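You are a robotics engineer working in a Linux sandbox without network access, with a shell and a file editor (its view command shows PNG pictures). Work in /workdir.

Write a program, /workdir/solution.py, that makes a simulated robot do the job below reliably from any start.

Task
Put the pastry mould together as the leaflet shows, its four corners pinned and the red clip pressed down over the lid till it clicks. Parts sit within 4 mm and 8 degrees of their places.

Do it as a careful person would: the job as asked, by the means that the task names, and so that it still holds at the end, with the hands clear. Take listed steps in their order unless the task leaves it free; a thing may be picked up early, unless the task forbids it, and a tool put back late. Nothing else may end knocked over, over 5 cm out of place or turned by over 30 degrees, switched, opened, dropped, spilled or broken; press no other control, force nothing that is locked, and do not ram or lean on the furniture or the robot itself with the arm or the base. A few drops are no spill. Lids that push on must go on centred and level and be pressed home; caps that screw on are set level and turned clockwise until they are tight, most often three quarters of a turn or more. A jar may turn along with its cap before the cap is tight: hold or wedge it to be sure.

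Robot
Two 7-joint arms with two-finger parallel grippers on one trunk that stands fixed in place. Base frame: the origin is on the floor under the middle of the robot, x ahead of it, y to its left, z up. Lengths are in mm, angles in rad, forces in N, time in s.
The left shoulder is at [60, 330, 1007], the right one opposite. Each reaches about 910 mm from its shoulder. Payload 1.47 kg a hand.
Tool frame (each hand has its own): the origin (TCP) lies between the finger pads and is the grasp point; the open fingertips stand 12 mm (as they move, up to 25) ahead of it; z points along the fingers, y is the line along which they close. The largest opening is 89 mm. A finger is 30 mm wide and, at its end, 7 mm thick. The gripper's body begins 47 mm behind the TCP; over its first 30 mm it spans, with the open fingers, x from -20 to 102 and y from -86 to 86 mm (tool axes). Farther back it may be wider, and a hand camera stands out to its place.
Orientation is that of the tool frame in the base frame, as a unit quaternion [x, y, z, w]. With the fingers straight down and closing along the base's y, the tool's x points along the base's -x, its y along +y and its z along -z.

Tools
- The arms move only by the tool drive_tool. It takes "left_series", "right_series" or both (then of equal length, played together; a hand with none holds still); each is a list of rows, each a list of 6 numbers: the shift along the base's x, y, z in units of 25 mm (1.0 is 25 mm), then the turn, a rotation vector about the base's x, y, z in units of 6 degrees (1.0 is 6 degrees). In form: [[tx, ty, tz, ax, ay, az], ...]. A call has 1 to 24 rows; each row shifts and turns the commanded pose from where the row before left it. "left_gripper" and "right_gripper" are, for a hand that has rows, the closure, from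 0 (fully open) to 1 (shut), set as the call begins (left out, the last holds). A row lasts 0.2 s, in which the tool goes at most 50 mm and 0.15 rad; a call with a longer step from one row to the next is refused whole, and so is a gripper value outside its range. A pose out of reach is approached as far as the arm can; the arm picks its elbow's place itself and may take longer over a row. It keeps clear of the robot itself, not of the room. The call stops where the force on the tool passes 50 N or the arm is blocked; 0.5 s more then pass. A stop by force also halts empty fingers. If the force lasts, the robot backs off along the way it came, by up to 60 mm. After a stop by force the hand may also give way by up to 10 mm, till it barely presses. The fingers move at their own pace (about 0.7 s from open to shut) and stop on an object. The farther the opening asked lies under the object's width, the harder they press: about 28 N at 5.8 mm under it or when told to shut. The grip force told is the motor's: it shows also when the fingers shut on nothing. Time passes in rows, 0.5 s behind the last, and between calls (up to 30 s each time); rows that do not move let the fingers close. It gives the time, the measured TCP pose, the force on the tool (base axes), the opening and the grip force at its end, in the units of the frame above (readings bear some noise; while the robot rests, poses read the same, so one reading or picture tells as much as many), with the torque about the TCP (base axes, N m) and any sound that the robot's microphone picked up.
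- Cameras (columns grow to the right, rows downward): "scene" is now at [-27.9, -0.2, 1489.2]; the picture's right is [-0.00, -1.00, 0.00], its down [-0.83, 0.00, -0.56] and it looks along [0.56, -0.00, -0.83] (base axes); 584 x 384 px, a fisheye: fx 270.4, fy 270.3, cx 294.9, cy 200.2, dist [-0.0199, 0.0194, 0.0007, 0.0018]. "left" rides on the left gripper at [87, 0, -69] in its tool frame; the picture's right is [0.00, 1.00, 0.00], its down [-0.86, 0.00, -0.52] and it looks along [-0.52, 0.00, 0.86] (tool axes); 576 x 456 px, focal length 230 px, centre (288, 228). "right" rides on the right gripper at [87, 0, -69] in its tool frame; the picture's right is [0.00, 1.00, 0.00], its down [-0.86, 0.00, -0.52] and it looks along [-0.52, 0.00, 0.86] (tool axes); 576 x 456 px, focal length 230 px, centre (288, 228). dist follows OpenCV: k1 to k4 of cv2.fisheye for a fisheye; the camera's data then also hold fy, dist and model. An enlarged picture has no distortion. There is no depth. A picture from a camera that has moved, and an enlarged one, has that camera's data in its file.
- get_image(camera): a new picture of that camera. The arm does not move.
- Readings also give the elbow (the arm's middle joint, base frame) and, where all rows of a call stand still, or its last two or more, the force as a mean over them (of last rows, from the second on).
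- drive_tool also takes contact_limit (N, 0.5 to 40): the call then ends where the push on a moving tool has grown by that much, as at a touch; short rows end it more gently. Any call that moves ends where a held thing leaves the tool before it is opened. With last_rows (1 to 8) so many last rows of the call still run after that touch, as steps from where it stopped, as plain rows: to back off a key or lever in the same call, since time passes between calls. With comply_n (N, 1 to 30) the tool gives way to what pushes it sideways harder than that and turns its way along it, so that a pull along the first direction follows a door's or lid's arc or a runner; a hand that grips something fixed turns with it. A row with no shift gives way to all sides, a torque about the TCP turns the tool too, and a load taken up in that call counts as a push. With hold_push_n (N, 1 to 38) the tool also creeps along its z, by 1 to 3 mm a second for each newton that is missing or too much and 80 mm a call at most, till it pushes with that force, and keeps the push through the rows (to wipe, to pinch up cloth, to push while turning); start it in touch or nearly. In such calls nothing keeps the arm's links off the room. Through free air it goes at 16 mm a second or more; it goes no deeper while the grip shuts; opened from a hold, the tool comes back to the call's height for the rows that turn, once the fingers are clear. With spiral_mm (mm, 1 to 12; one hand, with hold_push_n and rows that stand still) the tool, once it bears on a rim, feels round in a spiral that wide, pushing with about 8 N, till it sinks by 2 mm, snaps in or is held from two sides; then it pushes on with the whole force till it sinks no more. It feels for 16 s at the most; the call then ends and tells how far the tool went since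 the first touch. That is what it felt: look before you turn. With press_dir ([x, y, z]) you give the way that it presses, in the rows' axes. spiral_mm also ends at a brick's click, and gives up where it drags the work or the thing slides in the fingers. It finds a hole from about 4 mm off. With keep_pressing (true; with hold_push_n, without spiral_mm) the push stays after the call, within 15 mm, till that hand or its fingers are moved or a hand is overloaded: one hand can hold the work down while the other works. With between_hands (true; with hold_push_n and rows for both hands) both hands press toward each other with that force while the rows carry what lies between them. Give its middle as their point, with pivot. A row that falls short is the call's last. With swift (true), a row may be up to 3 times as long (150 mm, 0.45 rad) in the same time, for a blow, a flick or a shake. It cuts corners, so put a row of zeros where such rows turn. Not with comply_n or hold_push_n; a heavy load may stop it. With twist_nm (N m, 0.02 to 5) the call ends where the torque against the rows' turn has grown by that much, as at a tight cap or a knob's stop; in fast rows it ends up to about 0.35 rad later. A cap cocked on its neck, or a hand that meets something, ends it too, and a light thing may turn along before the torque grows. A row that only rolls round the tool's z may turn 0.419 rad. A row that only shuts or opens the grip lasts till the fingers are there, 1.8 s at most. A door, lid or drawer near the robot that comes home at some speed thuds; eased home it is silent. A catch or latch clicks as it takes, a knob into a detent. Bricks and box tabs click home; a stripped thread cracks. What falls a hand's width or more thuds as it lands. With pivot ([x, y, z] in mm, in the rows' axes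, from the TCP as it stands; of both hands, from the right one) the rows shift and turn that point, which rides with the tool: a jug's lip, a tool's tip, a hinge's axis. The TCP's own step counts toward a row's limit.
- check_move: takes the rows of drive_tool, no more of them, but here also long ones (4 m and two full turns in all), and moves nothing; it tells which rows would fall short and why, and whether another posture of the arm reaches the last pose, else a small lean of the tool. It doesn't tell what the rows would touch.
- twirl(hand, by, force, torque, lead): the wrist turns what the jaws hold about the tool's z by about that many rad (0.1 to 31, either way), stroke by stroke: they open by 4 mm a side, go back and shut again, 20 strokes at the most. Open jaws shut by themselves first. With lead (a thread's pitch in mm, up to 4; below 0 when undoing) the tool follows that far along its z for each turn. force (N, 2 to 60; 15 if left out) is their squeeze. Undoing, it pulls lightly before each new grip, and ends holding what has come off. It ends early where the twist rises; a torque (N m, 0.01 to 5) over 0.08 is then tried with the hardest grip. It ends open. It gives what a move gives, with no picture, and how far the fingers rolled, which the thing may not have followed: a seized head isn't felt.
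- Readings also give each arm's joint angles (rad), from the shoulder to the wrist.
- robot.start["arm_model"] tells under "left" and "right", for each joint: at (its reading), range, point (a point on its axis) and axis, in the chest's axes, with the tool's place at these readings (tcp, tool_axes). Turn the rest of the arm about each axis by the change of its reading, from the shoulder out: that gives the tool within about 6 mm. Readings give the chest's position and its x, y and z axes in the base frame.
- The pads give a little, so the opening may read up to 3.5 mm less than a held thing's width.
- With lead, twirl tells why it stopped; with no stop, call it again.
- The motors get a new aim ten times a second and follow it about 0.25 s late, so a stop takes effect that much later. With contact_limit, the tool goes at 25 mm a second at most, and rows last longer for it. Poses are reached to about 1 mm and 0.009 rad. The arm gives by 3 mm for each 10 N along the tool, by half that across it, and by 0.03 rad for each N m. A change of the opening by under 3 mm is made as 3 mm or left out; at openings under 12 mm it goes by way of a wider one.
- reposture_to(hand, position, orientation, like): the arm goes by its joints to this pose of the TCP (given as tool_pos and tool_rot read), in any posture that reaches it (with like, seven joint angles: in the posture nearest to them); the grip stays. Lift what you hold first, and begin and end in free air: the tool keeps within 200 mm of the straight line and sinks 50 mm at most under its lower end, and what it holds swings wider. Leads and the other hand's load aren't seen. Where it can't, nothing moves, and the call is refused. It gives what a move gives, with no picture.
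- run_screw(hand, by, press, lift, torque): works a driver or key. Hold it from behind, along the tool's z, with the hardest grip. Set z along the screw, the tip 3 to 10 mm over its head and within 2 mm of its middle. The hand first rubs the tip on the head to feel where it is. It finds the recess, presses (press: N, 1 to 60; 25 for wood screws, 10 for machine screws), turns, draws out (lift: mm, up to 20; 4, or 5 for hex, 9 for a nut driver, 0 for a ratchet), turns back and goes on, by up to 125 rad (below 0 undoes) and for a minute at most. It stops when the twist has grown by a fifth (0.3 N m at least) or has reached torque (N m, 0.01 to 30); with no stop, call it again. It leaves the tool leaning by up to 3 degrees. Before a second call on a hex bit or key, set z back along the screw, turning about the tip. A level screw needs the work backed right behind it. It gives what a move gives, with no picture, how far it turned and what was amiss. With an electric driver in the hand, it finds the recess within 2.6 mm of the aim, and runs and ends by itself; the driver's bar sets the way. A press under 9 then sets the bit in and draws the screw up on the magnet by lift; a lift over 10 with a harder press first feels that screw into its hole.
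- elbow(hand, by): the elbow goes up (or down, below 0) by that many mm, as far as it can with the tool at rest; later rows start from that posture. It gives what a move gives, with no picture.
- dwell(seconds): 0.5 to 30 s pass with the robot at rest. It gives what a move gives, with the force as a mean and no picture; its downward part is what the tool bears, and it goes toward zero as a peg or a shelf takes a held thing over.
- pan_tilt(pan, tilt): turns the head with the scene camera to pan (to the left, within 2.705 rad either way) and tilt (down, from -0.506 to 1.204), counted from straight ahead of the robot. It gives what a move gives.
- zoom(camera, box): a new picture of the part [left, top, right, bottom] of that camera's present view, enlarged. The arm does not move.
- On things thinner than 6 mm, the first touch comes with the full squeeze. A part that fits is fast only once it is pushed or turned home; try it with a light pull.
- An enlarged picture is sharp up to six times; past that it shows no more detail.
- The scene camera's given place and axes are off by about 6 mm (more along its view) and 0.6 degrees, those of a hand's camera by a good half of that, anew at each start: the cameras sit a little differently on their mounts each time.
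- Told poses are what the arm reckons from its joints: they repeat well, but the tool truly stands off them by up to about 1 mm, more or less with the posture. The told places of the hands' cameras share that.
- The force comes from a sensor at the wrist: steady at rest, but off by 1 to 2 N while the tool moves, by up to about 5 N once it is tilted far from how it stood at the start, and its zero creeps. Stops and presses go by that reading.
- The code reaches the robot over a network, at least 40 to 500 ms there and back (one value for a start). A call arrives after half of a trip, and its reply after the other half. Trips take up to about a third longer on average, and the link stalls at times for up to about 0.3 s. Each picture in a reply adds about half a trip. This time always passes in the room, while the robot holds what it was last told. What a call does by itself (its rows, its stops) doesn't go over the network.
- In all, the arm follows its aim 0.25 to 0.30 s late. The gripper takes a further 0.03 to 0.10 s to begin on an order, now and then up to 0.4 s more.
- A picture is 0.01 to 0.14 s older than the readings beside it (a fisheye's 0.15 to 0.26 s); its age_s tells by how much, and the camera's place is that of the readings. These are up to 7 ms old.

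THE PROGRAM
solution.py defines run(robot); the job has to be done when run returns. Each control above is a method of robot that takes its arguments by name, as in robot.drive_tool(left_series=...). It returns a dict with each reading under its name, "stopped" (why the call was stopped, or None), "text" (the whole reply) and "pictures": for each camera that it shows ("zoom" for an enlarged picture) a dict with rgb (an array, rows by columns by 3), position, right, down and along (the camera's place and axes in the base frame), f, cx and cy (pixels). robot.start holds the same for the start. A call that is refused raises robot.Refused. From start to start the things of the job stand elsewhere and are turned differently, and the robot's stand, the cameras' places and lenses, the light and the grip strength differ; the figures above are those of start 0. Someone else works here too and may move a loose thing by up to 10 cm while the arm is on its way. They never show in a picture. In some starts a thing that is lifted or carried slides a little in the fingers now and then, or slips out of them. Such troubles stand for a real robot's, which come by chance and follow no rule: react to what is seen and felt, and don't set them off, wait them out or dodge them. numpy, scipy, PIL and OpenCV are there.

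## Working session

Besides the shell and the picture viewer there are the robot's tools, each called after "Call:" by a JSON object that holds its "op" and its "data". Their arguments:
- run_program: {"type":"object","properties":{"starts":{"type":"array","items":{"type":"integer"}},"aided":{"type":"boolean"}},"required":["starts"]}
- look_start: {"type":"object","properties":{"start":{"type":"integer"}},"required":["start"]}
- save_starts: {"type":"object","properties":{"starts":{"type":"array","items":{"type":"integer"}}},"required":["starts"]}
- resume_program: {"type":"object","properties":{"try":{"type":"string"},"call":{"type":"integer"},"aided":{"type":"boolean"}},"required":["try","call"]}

Start 0 reads:
clock: 0.0
left_tool_pos: [447.3, 119.4, 1051.2]
left_tool_rot: [0.0, 1.0, 0.0, 0.0]
left_ft_force: [0.0, 0.0, 0.0]
left_moment: [0.0, 0.0, 0.0]
left_finger_gap: 88.8
left_gripper_force: 0.1
left_joint angles: [0.719, -0.134, -0.206, 1.943, -0.028, 1.33, -2.62]
left_elbow: [76.2, 330.1, 1303.9]
right_tool_pos: [319.4, -635.1, 1026.2]
right_tool_rot: [0.0, 1.0, 0.0, 0.0]
right_ft_force: [0.0, 0.0, 0.0]
right_moment: [0.0, 0.0, 0.0]
right_finger_gap: 88.8
right_gripper_force: 0.2
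right_joint angles: [-1.004, -0.265, 0.124, 2.143, 0.033, 1.262, 2.246]
right_elbow: [51.1, -303.8, 1302.8]
chest position: [-0.0, 0.1, 1007.0]
chest axes: [[1.0, -0.0004, 0.0], [0.0004, 1.0, 0.0], [0.0, 0.0, 1.0]]
head pan, tilt: [-0.003, 0.981]
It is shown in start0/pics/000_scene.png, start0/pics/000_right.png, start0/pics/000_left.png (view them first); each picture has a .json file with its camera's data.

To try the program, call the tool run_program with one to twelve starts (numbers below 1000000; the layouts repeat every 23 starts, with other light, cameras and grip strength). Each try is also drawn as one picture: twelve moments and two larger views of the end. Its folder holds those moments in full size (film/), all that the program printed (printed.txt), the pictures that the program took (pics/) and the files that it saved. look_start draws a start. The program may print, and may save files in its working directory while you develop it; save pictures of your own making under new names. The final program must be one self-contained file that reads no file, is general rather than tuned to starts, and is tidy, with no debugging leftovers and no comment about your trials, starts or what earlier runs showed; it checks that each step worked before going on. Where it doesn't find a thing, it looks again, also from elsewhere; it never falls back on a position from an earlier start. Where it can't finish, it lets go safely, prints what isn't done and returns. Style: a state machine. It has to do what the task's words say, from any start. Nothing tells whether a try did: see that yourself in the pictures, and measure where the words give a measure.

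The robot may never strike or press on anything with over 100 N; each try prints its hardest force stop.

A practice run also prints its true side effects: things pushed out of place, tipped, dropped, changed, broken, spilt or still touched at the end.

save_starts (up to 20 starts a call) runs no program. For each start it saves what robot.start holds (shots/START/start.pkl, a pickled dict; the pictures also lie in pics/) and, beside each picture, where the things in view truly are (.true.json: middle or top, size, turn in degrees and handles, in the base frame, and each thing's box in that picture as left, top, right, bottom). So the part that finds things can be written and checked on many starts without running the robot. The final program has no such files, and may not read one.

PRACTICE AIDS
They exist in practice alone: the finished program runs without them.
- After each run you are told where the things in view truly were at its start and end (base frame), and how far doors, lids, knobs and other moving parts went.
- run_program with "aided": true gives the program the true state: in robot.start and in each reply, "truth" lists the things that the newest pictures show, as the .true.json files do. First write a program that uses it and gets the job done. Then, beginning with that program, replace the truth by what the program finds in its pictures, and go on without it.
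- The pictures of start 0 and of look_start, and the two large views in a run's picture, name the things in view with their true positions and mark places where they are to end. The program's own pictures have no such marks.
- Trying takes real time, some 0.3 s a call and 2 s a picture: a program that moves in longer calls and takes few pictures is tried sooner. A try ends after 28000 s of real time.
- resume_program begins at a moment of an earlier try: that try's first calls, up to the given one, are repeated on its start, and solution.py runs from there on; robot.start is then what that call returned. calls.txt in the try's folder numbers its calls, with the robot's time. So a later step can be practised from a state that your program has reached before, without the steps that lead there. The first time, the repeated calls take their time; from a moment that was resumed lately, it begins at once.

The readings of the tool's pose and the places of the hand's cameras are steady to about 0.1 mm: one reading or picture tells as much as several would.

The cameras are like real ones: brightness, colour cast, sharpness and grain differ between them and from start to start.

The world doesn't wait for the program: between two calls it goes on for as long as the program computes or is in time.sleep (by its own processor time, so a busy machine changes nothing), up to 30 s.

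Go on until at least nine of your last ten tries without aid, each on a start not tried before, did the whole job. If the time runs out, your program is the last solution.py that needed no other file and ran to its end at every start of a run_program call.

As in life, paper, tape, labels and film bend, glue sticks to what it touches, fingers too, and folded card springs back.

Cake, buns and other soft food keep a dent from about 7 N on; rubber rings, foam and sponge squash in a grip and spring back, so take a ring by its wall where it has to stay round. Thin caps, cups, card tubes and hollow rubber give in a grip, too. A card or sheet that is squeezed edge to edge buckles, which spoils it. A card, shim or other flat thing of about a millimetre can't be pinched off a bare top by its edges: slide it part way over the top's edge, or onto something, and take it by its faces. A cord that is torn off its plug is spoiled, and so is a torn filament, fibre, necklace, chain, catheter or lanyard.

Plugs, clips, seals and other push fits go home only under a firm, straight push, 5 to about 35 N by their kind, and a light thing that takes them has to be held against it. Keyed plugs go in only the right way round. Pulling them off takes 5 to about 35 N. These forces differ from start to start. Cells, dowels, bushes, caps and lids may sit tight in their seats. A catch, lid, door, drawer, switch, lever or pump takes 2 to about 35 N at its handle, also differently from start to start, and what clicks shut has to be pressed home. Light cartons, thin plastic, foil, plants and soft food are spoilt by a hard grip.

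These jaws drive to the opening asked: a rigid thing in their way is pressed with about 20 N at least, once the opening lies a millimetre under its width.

```bash
cd /workdir; ls -laR . | head -50; cat start0/pics/*.json; nproc; python3 -c "import cv2, scipy, numpy, sys; print(cv2.__version__, scipy.__version__, numpy.__version__, sys.version)"
```

```text
.:
total 16
drwxr-xr-x  4 agent agent 4096 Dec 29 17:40 .
drwxr-xr-x 22 root  root  4096 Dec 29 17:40 ..
drwxr-xr-x  2 agent agent 4096 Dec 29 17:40 pics
drwxr-xr-x  3 agent agent 4096 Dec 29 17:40 start0

./pics:
total 8
drwxr-xr-x 2 agent agent 4096 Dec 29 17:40 .
drwxr-xr-x 4 agent agent 4096 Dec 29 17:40 ..

./start0:
total 12
drwxr-xr-x 3 agent agent 4096 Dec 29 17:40 .
drwxr-xr-x 4 agent agent 4096 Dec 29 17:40 ..
drwxr-xr-x 2 agent agent 4096 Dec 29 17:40 pics

./start0/pics:
total 1084
drwxr-xr-x 2 agent agent   4096 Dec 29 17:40 .
drwxr-xr-x 3 agent agent   4096 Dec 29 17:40 ..
-rw-r--r-- 1 agent agent    193 Jan  1  1970 000_left.json
-rw-r--r-- 1 agent agent 398972 Jan  1  1970 000_left.png
-rw-r--r-- 1 agent agent    195 Jan  1  1970 000_right.json
-rw-r--r-- 1 agent agent 348110 Jan  1  1970 000_right.png
-rw-r--r-- 1 agent agent    267 Jan  1  1970 000_scene.json
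-rw-r--r-- 1 agent agent 337530 Jan  1  1970 000_scene.png
{"position": [360.4, 120.4, 1120.7], "right": [0.0008, 1.0, -0.0011], "down": [0.855, -0.0001, 0.5186], "along": [0.5186, -0.0014, -0.855], "f": 230.5, "cx": 288.0, "cy": 228.0, "age_s": 0.102}{"position": [232.2, -633.9, 1094.4], "right": [-0.0001, 1.0, -0.0015], "down": [0.8549, 0.0009, 0.5188], "along": [0.5188, -0.0012, -0.8549], "f": 230.5, "cx": 288.0, "cy": 228.0, "age_s": 0.09}{"position": [-27.9, -0.2, 1489.2], "right": [-0.0037, -1.0, 0.0], "down": [-0.8309, 0.003, -0.5564], "along": [0.5563, -0.002, -0.8309], "f": 270.4, "cx": 294.9, "cy": 200.2, "fy": 270.3, "dist": [-0.0199, 0.0194, 0.0007, 0.0018], "model": "fisheye", "age_s": 0.177}2
4.12.0 1.16.1 2.3.5 3.13.15 (main, Aug  5 2026, 12:25:43) [GCC 15.3.0]
```

View /workdir/start0/pics/000_scene.png

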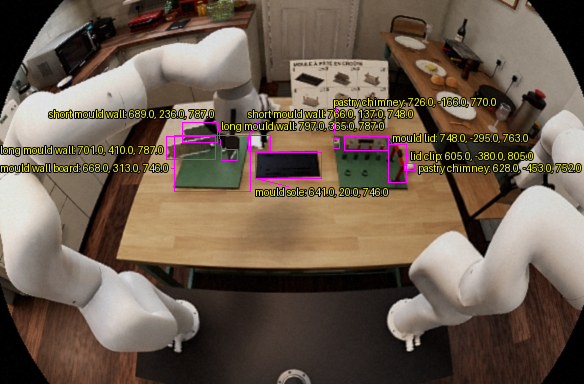

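View /workdir/start0/pics/000_left.png

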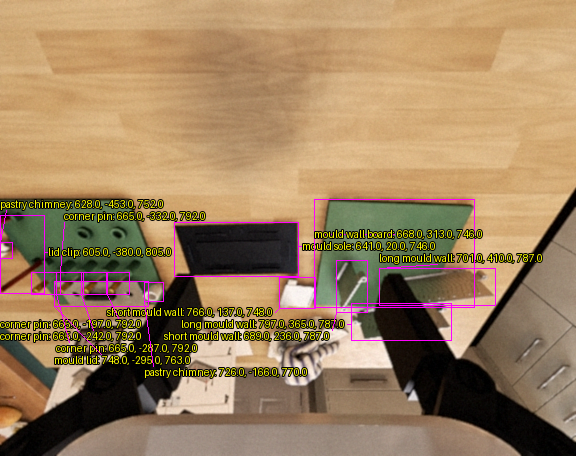

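View /workdir/start0/pics/000_right.png

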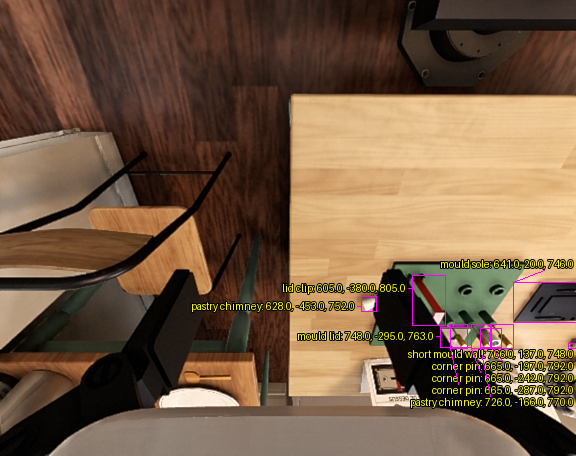

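Call:
{"op": "save_starts", "data": {"starts": [0,1,2,3,4,5,6,7,8,9,10,11,12,13,14,15,16,17,18,19]}}

```text
shots/0: start.pkl, pics/000_scene.true.json, pics/000_right.true.json, pics/000_left.true.json
shots/1: start.pkl, pics/000_scene.true.json, pics/000_right.true.json, pics/000_left.true.json
shots/2: start.pkl, pics/000_scene.true.json, pics/000_right.true.json, pics/000_left.true.json
shots/3: start.pkl, pics/000_scene.true.json, pics/000_right.true.json, pics/000_left.true.json
shots/4: start.pkl, pics/000_scene.true.json, pics/000_right.true.json, pics/000_left.true.json
shots/5: start.pkl, pics/000_scene.true.json, pics/000_right.true.json, pics/000_left.true.json
shots/6: start.pkl, pics/000_scene.true.json, pics/000_right.true.json, pics/000_left.true.json
shots/7: start.pkl, pics/000_scene.true.json, pics/000_right.true.json, pics/000_left.true.json
shots/8: start.pkl, pics/000_scene.true.json, pics/000_right.true.json, pics/000_left.true.json
shots/9: start.pkl, pics/000_scene.true.json, pics/000_right.true.json, pics/000_left.true.json
shots/10: start.pkl, pics/000_scene.true.json, pics/000_right.true.json, pics/000_left.true.json
shots/11: start.pkl, pics/000_scene.true.json, pics/000_right.true.json, pics/000_left.true.json
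shots/12: start.pkl, pics/000_scene.true.json, pics/000_right.true.json, pics/000_left.true.json
shots/13: start.pkl, pics/000_scene.true.json, pics/000_right.true.json, pics/000_left.true.json
shots/14: start.pkl, pics/000_scene.true.json, pics/000_right.true.json, pics/000_left.true.json
shots/15: start.pkl, pics/000_scene.true.json, pics/000_right.true.json, pics/000_left.true.json
shots/16: start.pkl, pics/000_scene.true.json, pics/000_right.true.json, pics/000_left.true.json
shots/17: start.pkl, pics/000_scene.true.json, pics/000_right.true.json, pics/000_left.true.json
shots/18: start.pkl, pics/000_scene.true.json, pics/000_right.true.json, pics/000_left.true.json
shots/19: start.pkl, pics/000_scene.true.json, pics/000_right.true.json, pics/000_left.true.json
```

```bash
cd /workdir; cat > solution.py <<'EOF'
import numpy as np, pickle
def run(robot):
    print(robot.start.keys())
    print(robot.start['text'])
    print(robot.start['arm_model'])
    r = robot.zoom(camera='scene', box=[285,50,400,125])
    print(r['text'])
    r = robot.zoom(camera='scene', box=[160,110,260,195])
    r = robot.zoom(camera='scene', box=[240,125,335,190])
    r = robot.zoom(camera='scene', box=[325,120,425,195])
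    print(r.keys(), {k:(v if k!='rgb' else v.shape) for k,v in r['pictures']['zoom'].items()})
EOF
```

```text
(no output)
```

Call:
{"op": "run_program", "data": {"starts": [0], "aided": true}}

```text
start 0: the program ran to its end; ended at 1 s after 4 calls; force stops 0; side effects: none; picture: runs/002_start0/film.png
truly, at the start (base frame, mm): mould sole middle [641.0, 20.0, 746.0], turned -88.0 degrees; long mould wall middle [797.0, 365.0, 787.0], turned 104.0 degrees; short mould wall middle [766.0, 137.0, 748.0], turned 165.0 degrees; long mould wall middle [701.0, 410.0, 787.0], turned 101.0 degrees; short mould wall middle [689.0, 236.0, 787.0], turned -18.0 degrees; corner pin middle [665.0, -197.0, 792.0], turned -90.0 degrees; corner pin middle [665.0, -242.0, 792.0], turned -90.0 degrees; corner pin middle [665.0, -287.0, 792.0], turned -90.0 degrees; corner pin middle [665.0, -332.0, 792.0], turned -90.0 degrees; mould lid middle [748.0, -295.0, 763.0], turned -90.0 degrees; pastry chimney middle [726.0, -166.0, 770.0], turned -99.0 degrees; pastry chimney middle [628.0, -453.0, 752.0], turned 77.0 degrees; lid clip middle [605.0, -380.0, 805.0], turned -90.0 degrees; mould wall board middle [668.0, 313.0, 746.0], turned -93.0 degrees
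truly, at the end (base frame, mm): mould sole middle [641.0, 20.0, 746.0], turned -88.0 degrees; long mould wall middle [797.0, 365.0, 787.0], turned 104.0 degrees; short mould wall middle [766.0, 137.0, 748.0], turned 165.0 degrees; long mould wall middle [701.0, 410.0, 787.0], turned 101.0 degrees; short mould wall middle [689.0, 236.0, 787.0], turned -18.0 degrees; corner pin middle [665.0, -197.0, 792.0], turned -90.0 degrees; corner pin middle [665.0, -242.0, 792.0], turned -90.0 degrees; corner pin middle [665.0, -287.0, 792.0], turned -90.0 degrees; corner pin middle [665.0, -332.0, 792.0], turned -90.0 degrees; mould lid middle [748.0, -295.0, 763.0], turned -90.0 degrees; pastry chimney middle [726.0, -166.0, 770.0], turned -99.0 degrees; pastry chimney middle [628.0, -453.0, 752.0], turned 77.0 degrees; lid clip middle [605.0, -380.0, 805.0], turned -90.0 degrees; mould wall board middle [668.0, 313.0, 746.0], turned -93.0 degrees
joint angles: [0.719, -0.134, -0.206, 1.943, -0.028, 1.33, -2.62]
left_elbow: [76.2, 330.1, 1303.9]
right_tool_pos: [319.4, -635.1, 1026.2]
right_tool_rot: [0.0, 1.0, 0.0, 0.0]
right_ft_force: [0.0, 0.0, 0.0]
right_moment: [0.0, 0.0, 0.0]
right_finger_gap: 88.8
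right_gripper_force: 0.2
right_joint angles: [-1.004, -0.265, 0.124, 2.143, 0.033, 1.262, 2.246]
right_elbow: [51.1, -303.8, 1302.8]
chest position: [-0.0, 0.1, 1007.0]
chest axes: [[1.0, -0.0004, 0.0], [0.0004, 1.0, 0.0], [0.0, 0.0, 1.0]]
head pan, tilt: [-0.003, 0.981]
{'left': {'at': [0.7182, -0.13491, -0.20543, 1.94325, -0.02845, 1.33046, -2.62009], 'range': [[-3.05433, 3.05433], [-2.02458, 2.05949], [-3.05433, 3.05433], [-0.05236, 3.15905], [-3.05433, 3.05433], [-1.65806, 3.10669], [-3.05433, 3.05433]], 'point': [[60.0, 330.0, 0.0], [60.0, 330.0, 0.0], [30.3, 355.9, 290.3], [75.7, 330.5, 297.3], [381.3, 157.5, 291.0], [381.3, 157.5, 291.0], [447.2, 119.7, 194.0]], 'axis': [[0.0, 0.0, -1.0], [0.658, 0.753, 0.0], [0.1013, -0.0885, -0.9909], [0.492, 0.8701, -0.0274], [-0.8422, 0.4838, 0.2381], [0.4981, 0.8671, 0.0001], [-0.0001, -0.0001, 1.0]], 'slides': [False, False, False, False, False, False, False], 'tcp': [447.2, 119.7, 44.2], 'tool_axes': [[-1.0, -0.0001, -0.0001], [-0.0001, 1.0, 0.0001], [0.0001, 0.0001, -1.0]]}, 'right': {'at': [-1.00374, -0.26494, 0.12305, 2.14309, 0.03368, 1.26117, 2.24572], 'range': [[-3.05433, 3.05433], [-2.02458, 2.05949], [-3.05433, 3.05433], [-0.05236, 3.15905], [-3.05433, 3.05433], [-1.65806, 3.10669], [-3.05433, 3.05433]], 'point': [[60.0, -330.0, 0.0], [60.0, -330.0, 0.0], [18.8, -265.3, 282.8], [51.2, -304.3, 296.4], [272.1, -575.6, 266.0], [272.1, -575.6, 266.0], [319.6, -634.9, 169.0]], 'axis': [[0.0, 0.0, 1.0], [0.8435, 0.5372, 0.0], [-0.1406, 0.2208, 0.9651], [0.7734, 0.6331, -0.0321], [0.5958, -0.7433, -0.3043], [0.7803, 0.6254, -0.0001], [0.0001, -0.0003, -1.0]], 'slides': [False, False, False, False, False, False, False], 'tcp': [319.6, -635.0, 19.2], 'tool_axes': [[-1.0, -0.0007, -0.0001], [-0.0007, 1.0, -0.0003], [0.0001, -0.0003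, -1.0]]}}
4.27 times; it has an f, cx and cy of its own
dict_keys(['stopped', 'text', '5.01 times; it has an f, cx and cy of its own', 'truth', 'pictures']) {'position': array([-2.7900e+01, -2.0000e-01,  1.4892e+03]), 'right': array([-0.0032, -1.    ,  0.    ]), 'down': array([-0.8309,  0.0027, -0.5564]), 'along': array([ 0.5563, -0.0018, -0.8309]), 'f': 1355.6, 'cx': -152.0, 'cy': 531.6, 'age_s': 0.178, 'rgb': (584, 584, 3)}
```

```bash
cd /workdir; ls -R runs | head -60; cat runs/002_start0/printed.txt | head -30; cat shots/0/pics/000_scene.true.json; echo; cat shots/0/pics/000_left.true.json; cat runs/002_start0/calls.txt
```

```text
runs:
002_start0

runs/002_start0:
calls.txt
film
film.png
pics
printed.txt
solution.py

runs/002_start0/film:
00_0s.png
01_0s.png
02_0s.png
03_0s.png
04_0s.png
05_0s.png
06_1s.png
07_1s.png
08_1s.png
09_1s.png
10_1s.png
11_1s.png

runs/002_start0/pics:
000_left.json
000_left.png
000_right.json
000_right.png
000_scene.json
000_scene.png
001_zoom.json
001_zoom.png
002_zoom.json
002_zoom.png
003_zoom.json
003_zoom.png
004_zoom.json
004_zoom.png
dict_keys(['stopped', 'text', 'clock', 'left_tool_pos', 'left_tool_rot', 'left_ft_force', 'left_moment', 'left_finger_gap', 'left_gripper_force', 'left_joint angles', 'left_elbow', 'right_tool_pos', 'right_tool_rot', 'right_ft_force', 'right_moment', 'right_finger_gap', 'right_gripper_force', 'right_joint angles', 'right_elbow', 'chest position', 'chest axes', 'head pan, tilt', 'truth', 'pictures', 'arm_model'])
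clock: 0.0
left_tool_pos: [447.3, 119.4, 1051.2]
left_tool_rot: [0.0, 1.0, 0.0, 0.0]
left_ft_force: [0.0, 0.0, 0.0]
left_moment: [0.0, 0.0, 0.0]
left_finger_gap: 88.8
left_gripper_force: 0.1
left_joint angles: [0.719, -0.134, -0.206, 1.943, -0.028, 1.33, -2.62]
left_elbow: [76.2, 330.1, 1303.9]
right_tool_pos: [319.4, -635.1, 1026.2]
right_tool_rot: [0.0, 1.0, 0.0, 0.0]
right_ft_force: [0.0, 0.0, 0.0]
right_moment: [0.0, 0.0, 0.0]
right_finger_gap: 88.8
right_gripper_force: 0.2
right_joint angles: [-1.004, -0.265, 0.124, 2.143, 0.033, 1.262, 2.246]
right_elbow: [51.1, -303.8, 1302.8]
chest position: [-0.0, 0.1, 1007.0]
chest axes: [[1.0, -0.0004, 0.0], [0.0004, 1.0, 0.0], [0.0, 0.0, 1.0]]
head pan, tilt: [-0.003, 0.981]
{'left': {'at': [0.7182, -0.13491, -0.20543, 1.94325, -0.02845, 1.33046, -2.62009], 'range': [[-3.05433, 3.05433], [-2.02458, 2.05949], [-3.05433, 3.05433], [-0.05236, 3.15905], [-3.05433, 3.05433], [-1.65806, 3.10669], [-3.05433, 3.05433]], 'point': [[60.0, 330.0, 0.0], [60.0, 330.0, 0.0], [30.3, 355.9, 290.3], [75.7, 330.5, 297.3], [381.3, 157.5, 291.0], [381.3, 157.5, 291.0], [447.2, 119.7, 194.0]], 'axis': [[0.0, 0.0, -1.0], [0.658, 0.753, 0.0], [0.1013, -0.0885, -0.9909], [0.492, 0.8701, -0.0274], [-0.8422, 0.4838, 0.2381], [0.4981, 0.8671, 0.0001], [-0.0001, -0.0001, 1.0]], 'slides': [False, False, False, False, False, False, False], 'tcp': [447.2, 119.7, 44.2], 'tool_axes': [[-1.0, -0.0001, -0.0001], [-0.0001, 1.0, 0.0001], [0.0001, 0.0001, -1.0]]}, 'right': {'at': [-1.00374, -0.26494, 0.12305, 2.14309, 0.03368, 1.26117, 2.24572], 'range': [[-3.05433, 3.05433], [-2.02458, 2.05949], [-3.05433, 3.05433], [-0.05236, 3.15905], [-3.05433, 3.05433], [-1.65806, 3.10669], [-3.05433, 3.05433]], 'point': [[60.0, -330.0, 0.0], [60.0, -330.0, 0.0], [18.8, -265.3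, 282.8], [51.2, -304.3, 296.4], [272.1, -575.6, 266.0], [272.1, -575.6, 266.0], [319.6, -634.9, 169.0]], 'axis': [[0.0, 0.0, 1.0], [0.8435, 0.5372, 0.0], [-0.1406, 0.2208, 0.9651], [0.7734, 0.6331, -0.0321], [0.5958, -0.7433, -0.3043], [0.7803, 0.6254, -0.0001], [0.0001, -0.0003, -1.0]], 'slides': [False, False, False, False, False, False, False], 'tcp': [319.6, -635.0, 19.2], 'tool_axes': [[-1.0, -0.0007, -0.0001], [-0.0007, 1.0, -0.0003], [0.0001, -0.0003, -1.0]]}}
4.27 times; it has an f, cx and cy of its own
dict_keys(['stopped', 'text', '5.01 times; it has an f, cx and cy of its own', 'truth', 'pictures']) {'position': array([-2.7900e+01, -2.0000e-01,  1.4892e+03]), 'right': array([-0.0032, -1.    ,  0.    ]), 'down': array([-0.8309,  0.0027, -0.5564]), 'along': array([ 0.5563, -0.0018, -0.8309]), 'f': 1355.6, 'cx': -152.0, 'cy': 531.6, 'age_s': 0.178, 'rgb': (584, 584, 3)}
{"time_s": 0.0, "things": [{"name": "mould sole", "centre": [641.0, 20.0, 746.0], "size": [236.0, 128.0, 12.0], "yaw": -88.0, "tilt": 0, "foot_top_z": [740.0, 752.0], "box": [255, 152, 321, 178]}, {"name": "long mould wall", "centre": [797.0, 365.0, 787.0], "size": [205.0, 19.0, 70.0], "yaw": 104.0, "tilt": 0, "foot_top_z": [752.0, 822.0], "box": [182, 122, 217, 142]}, {"name": "short mould wall", "centre": [766.0, 137.0, 748.0], "size": [95.0, 19.0, 70.0], "yaw": 165.0, "tilt": 84, "foot_top_z": [735.0, 762.0], "box": [248, 135, 270, 151]}, {"name": "long mould wall", "centre": [701.0, 410.0, 787.0], "size": [205.0, 19.0, 70.0], "yaw": 101.0, "tilt": 0, "foot_top_z": [752.0, 822.0], "box": [166, 136, 215, 159]}, {"name": "short mould wall", "centre": [689.0, 236.0, 787.0], "size": [95.0, 19.0, 70.0], "yaw": -18.0, "tilt": 0, "foot_top_z": [752.0, 822.0], "box": [221, 149, 237, 160]}, {"name": "corner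 pin", "centre": [665.0, -197.0, 792.0], "size": [12.0, 12.0, 80.0], "yaw": -90.0, "tilt": 2, "foot_top_z": [752.0, 832.0]}, {"name": "corner pin", "centre": [665.0, -242.0, 792.0], "size": [12.0, 12.0, 80.0], "yaw": -90.0, "tilt": 2, "foot_top_z": [752.0, 832.0]}, {"name": "corner pin", "centre": [665.0, -287.0, 792.0], "size": [12.0, 12.0, 80.0], "yaw": -90.0, "tilt": 2, "foot_top_z": [752.0, 832.0]}, {"name": "corner pin", "centre": [665.0, -332.0, 792.0], "size": [12.0, 12.0, 80.0], "yaw": -90.0, "tilt": 2, "foot_top_z": [752.0, 832.0]}, {"name": "mould lid", "centre": [748.0, -295.0, 763.0], "size": [178.0, 74.0, 23.0], "yaw": -90.0, "tilt": 0, "foot_top_z": [752.0, 775.0], "box": [344, 136, 388, 150]}, {"name": "pastry chimney", "centre": [726.0, -166.0, 770.0], "size": [27.0, 27.0, 36.0], "yaw": -99.0, "tilt": 0, "foot_top_z": [752.0, 788.0], "box": [333, 138, 339, 148]}, {"name": "pastry chimney", "centre": [628.0, -453.0, 752.0], "size": [27.0, 27.0, 36.0], "yaw": 77.0, "tilt": 86, "foot_top_z": [737.0, 768.0], "box": [404, 163, 414, 170]}, {"name": "lid clip", "centre": [605.0, -380.0, 805.0], "size": [16.0, 105.0, 107.0], "yaw": -90.0, "tilt": 0, "foot_top_z": [752.0, 858.0], "box": [388, 144, 406, 182]}, {"name": "mould wall board", "centre": [668.0, 313.0, 746.0], "size": [260.0, 270.0, 12.0], "yaw": -93.0, "tilt": 0, "foot_top_z": [740.0, 752.0], "box": [174, 135, 250, 191]}]}
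{"time_s": 0.0, "things": [{"name": "mould sole", "centre": [641.0, 20.0, 746.0], "size": [236.0, 128.0, 12.0], "yaw": -88.0, "tilt": 0, "foot_top_z": [740.0, 752.0], "box": [174, 222, 298, 276]}, {"name": "long mould wall", "centre": [797.0, 365.0, 787.0], "size": [205.0, 19.0, 70.0], "yaw": 104.0, "tilt": 0, "foot_top_z": [752.0, 822.0], "box": [351, 303, 451, 340]}, {"name": "short mould wall", "centre": [766.0, 137.0, 748.0], "size": [95.0, 19.0, 70.0], "yaw": 165.0, "tilt": 84, "foot_top_z": [735.0, 762.0], "box": [279, 277, 315, 308]}, {"name": "long mould wall", "centre": [701.0, 410.0, 787.0], "size": [205.0, 19.0, 70.0], "yaw": 101.0, "tilt": 0, "foot_top_z": [752.0, 822.0], "box": [379, 268, 495, 305]}, {"name": "short mould wall", "centre": [689.0, 236.0, 787.0], "size": [95.0, 19.0, 70.0], "yaw": -18.0, "tilt": 0, "foot_top_z": [752.0, 822.0], "box": [336, 260, 367, 312]}, {"name": "corner pin", "centre": [665.0, -197.0, 792.0], "size": [12.0, 12.0, 80.0], "yaw": -90.0, "tilt": 2, "foot_top_z": [752.0, 832.0], "box": [107, 272, 129, 294]}, {"name": "corner pin", "centre": [665.0, -242.0, 792.0], "size": [12.0, 12.0, 80.0], "yaw": -90.0, "tilt": 2, "foot_top_z": [752.0, 832.0], "box": [81, 272, 106, 294]}, {"name": "corner pin", "centre": [665.0, -287.0, 792.0], "size": [12.0, 12.0, 80.0], "yaw": -90.0, "tilt": 2, "foot_top_z": [752.0, 832.0], "box": [56, 272, 83, 294]}, {"name": "corner pin", "centre": [665.0, -332.0, 792.0], "size": [12.0, 12.0, 80.0], "yaw": -90.0, "tilt": 2, "foot_top_z": [752.0, 832.0], "box": [31, 272, 60, 294]}, {"name": "mould lid", "centre": [748.0, -295.0, 763.0], "size": [178.0, 74.0, 23.0], "yaw": -90.0, "tilt": 0, "foot_top_z": [752.0, 775.0], "box": [54, 281, 148, 306]}, {"name": "pastry chimney", "centre": [726.0, -166.0, 770.0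], "size": [27.0, 27.0, 36.0], "yaw": -99.0, "tilt": 0, "foot_top_z": [752.0, 788.0], "box": [144, 282, 163, 301]}, {"name": "pastry chimney", "centre": [628.0, -453.0, 752.0], "size": [27.0, 27.0, 36.0], "yaw": 77.0, "tilt": 86, "foot_top_z": [737.0, 768.0], "box": [0, 242, 12, 258]}, {"name": "lid clip", "centre": [605.0, -380.0, 805.0], "size": [16.0, 105.0, 107.0], "yaw": -90.0, "tilt": 0, "foot_top_z": [752.0, 858.0], "box": [0, 215, 44, 293]}, {"name": "mould wall board", "centre": [668.0, 313.0, 746.0], "size": [260.0, 270.0, 12.0], "yaw": -93.0, "tilt": 0, "foot_top_z": [740.0, 752.0], "box": [314, 199, 474, 307]}]}1 0.1 s zoom
2 0.3 s zoom
3 0.6 s zoom
4 0.9 s zoom
```

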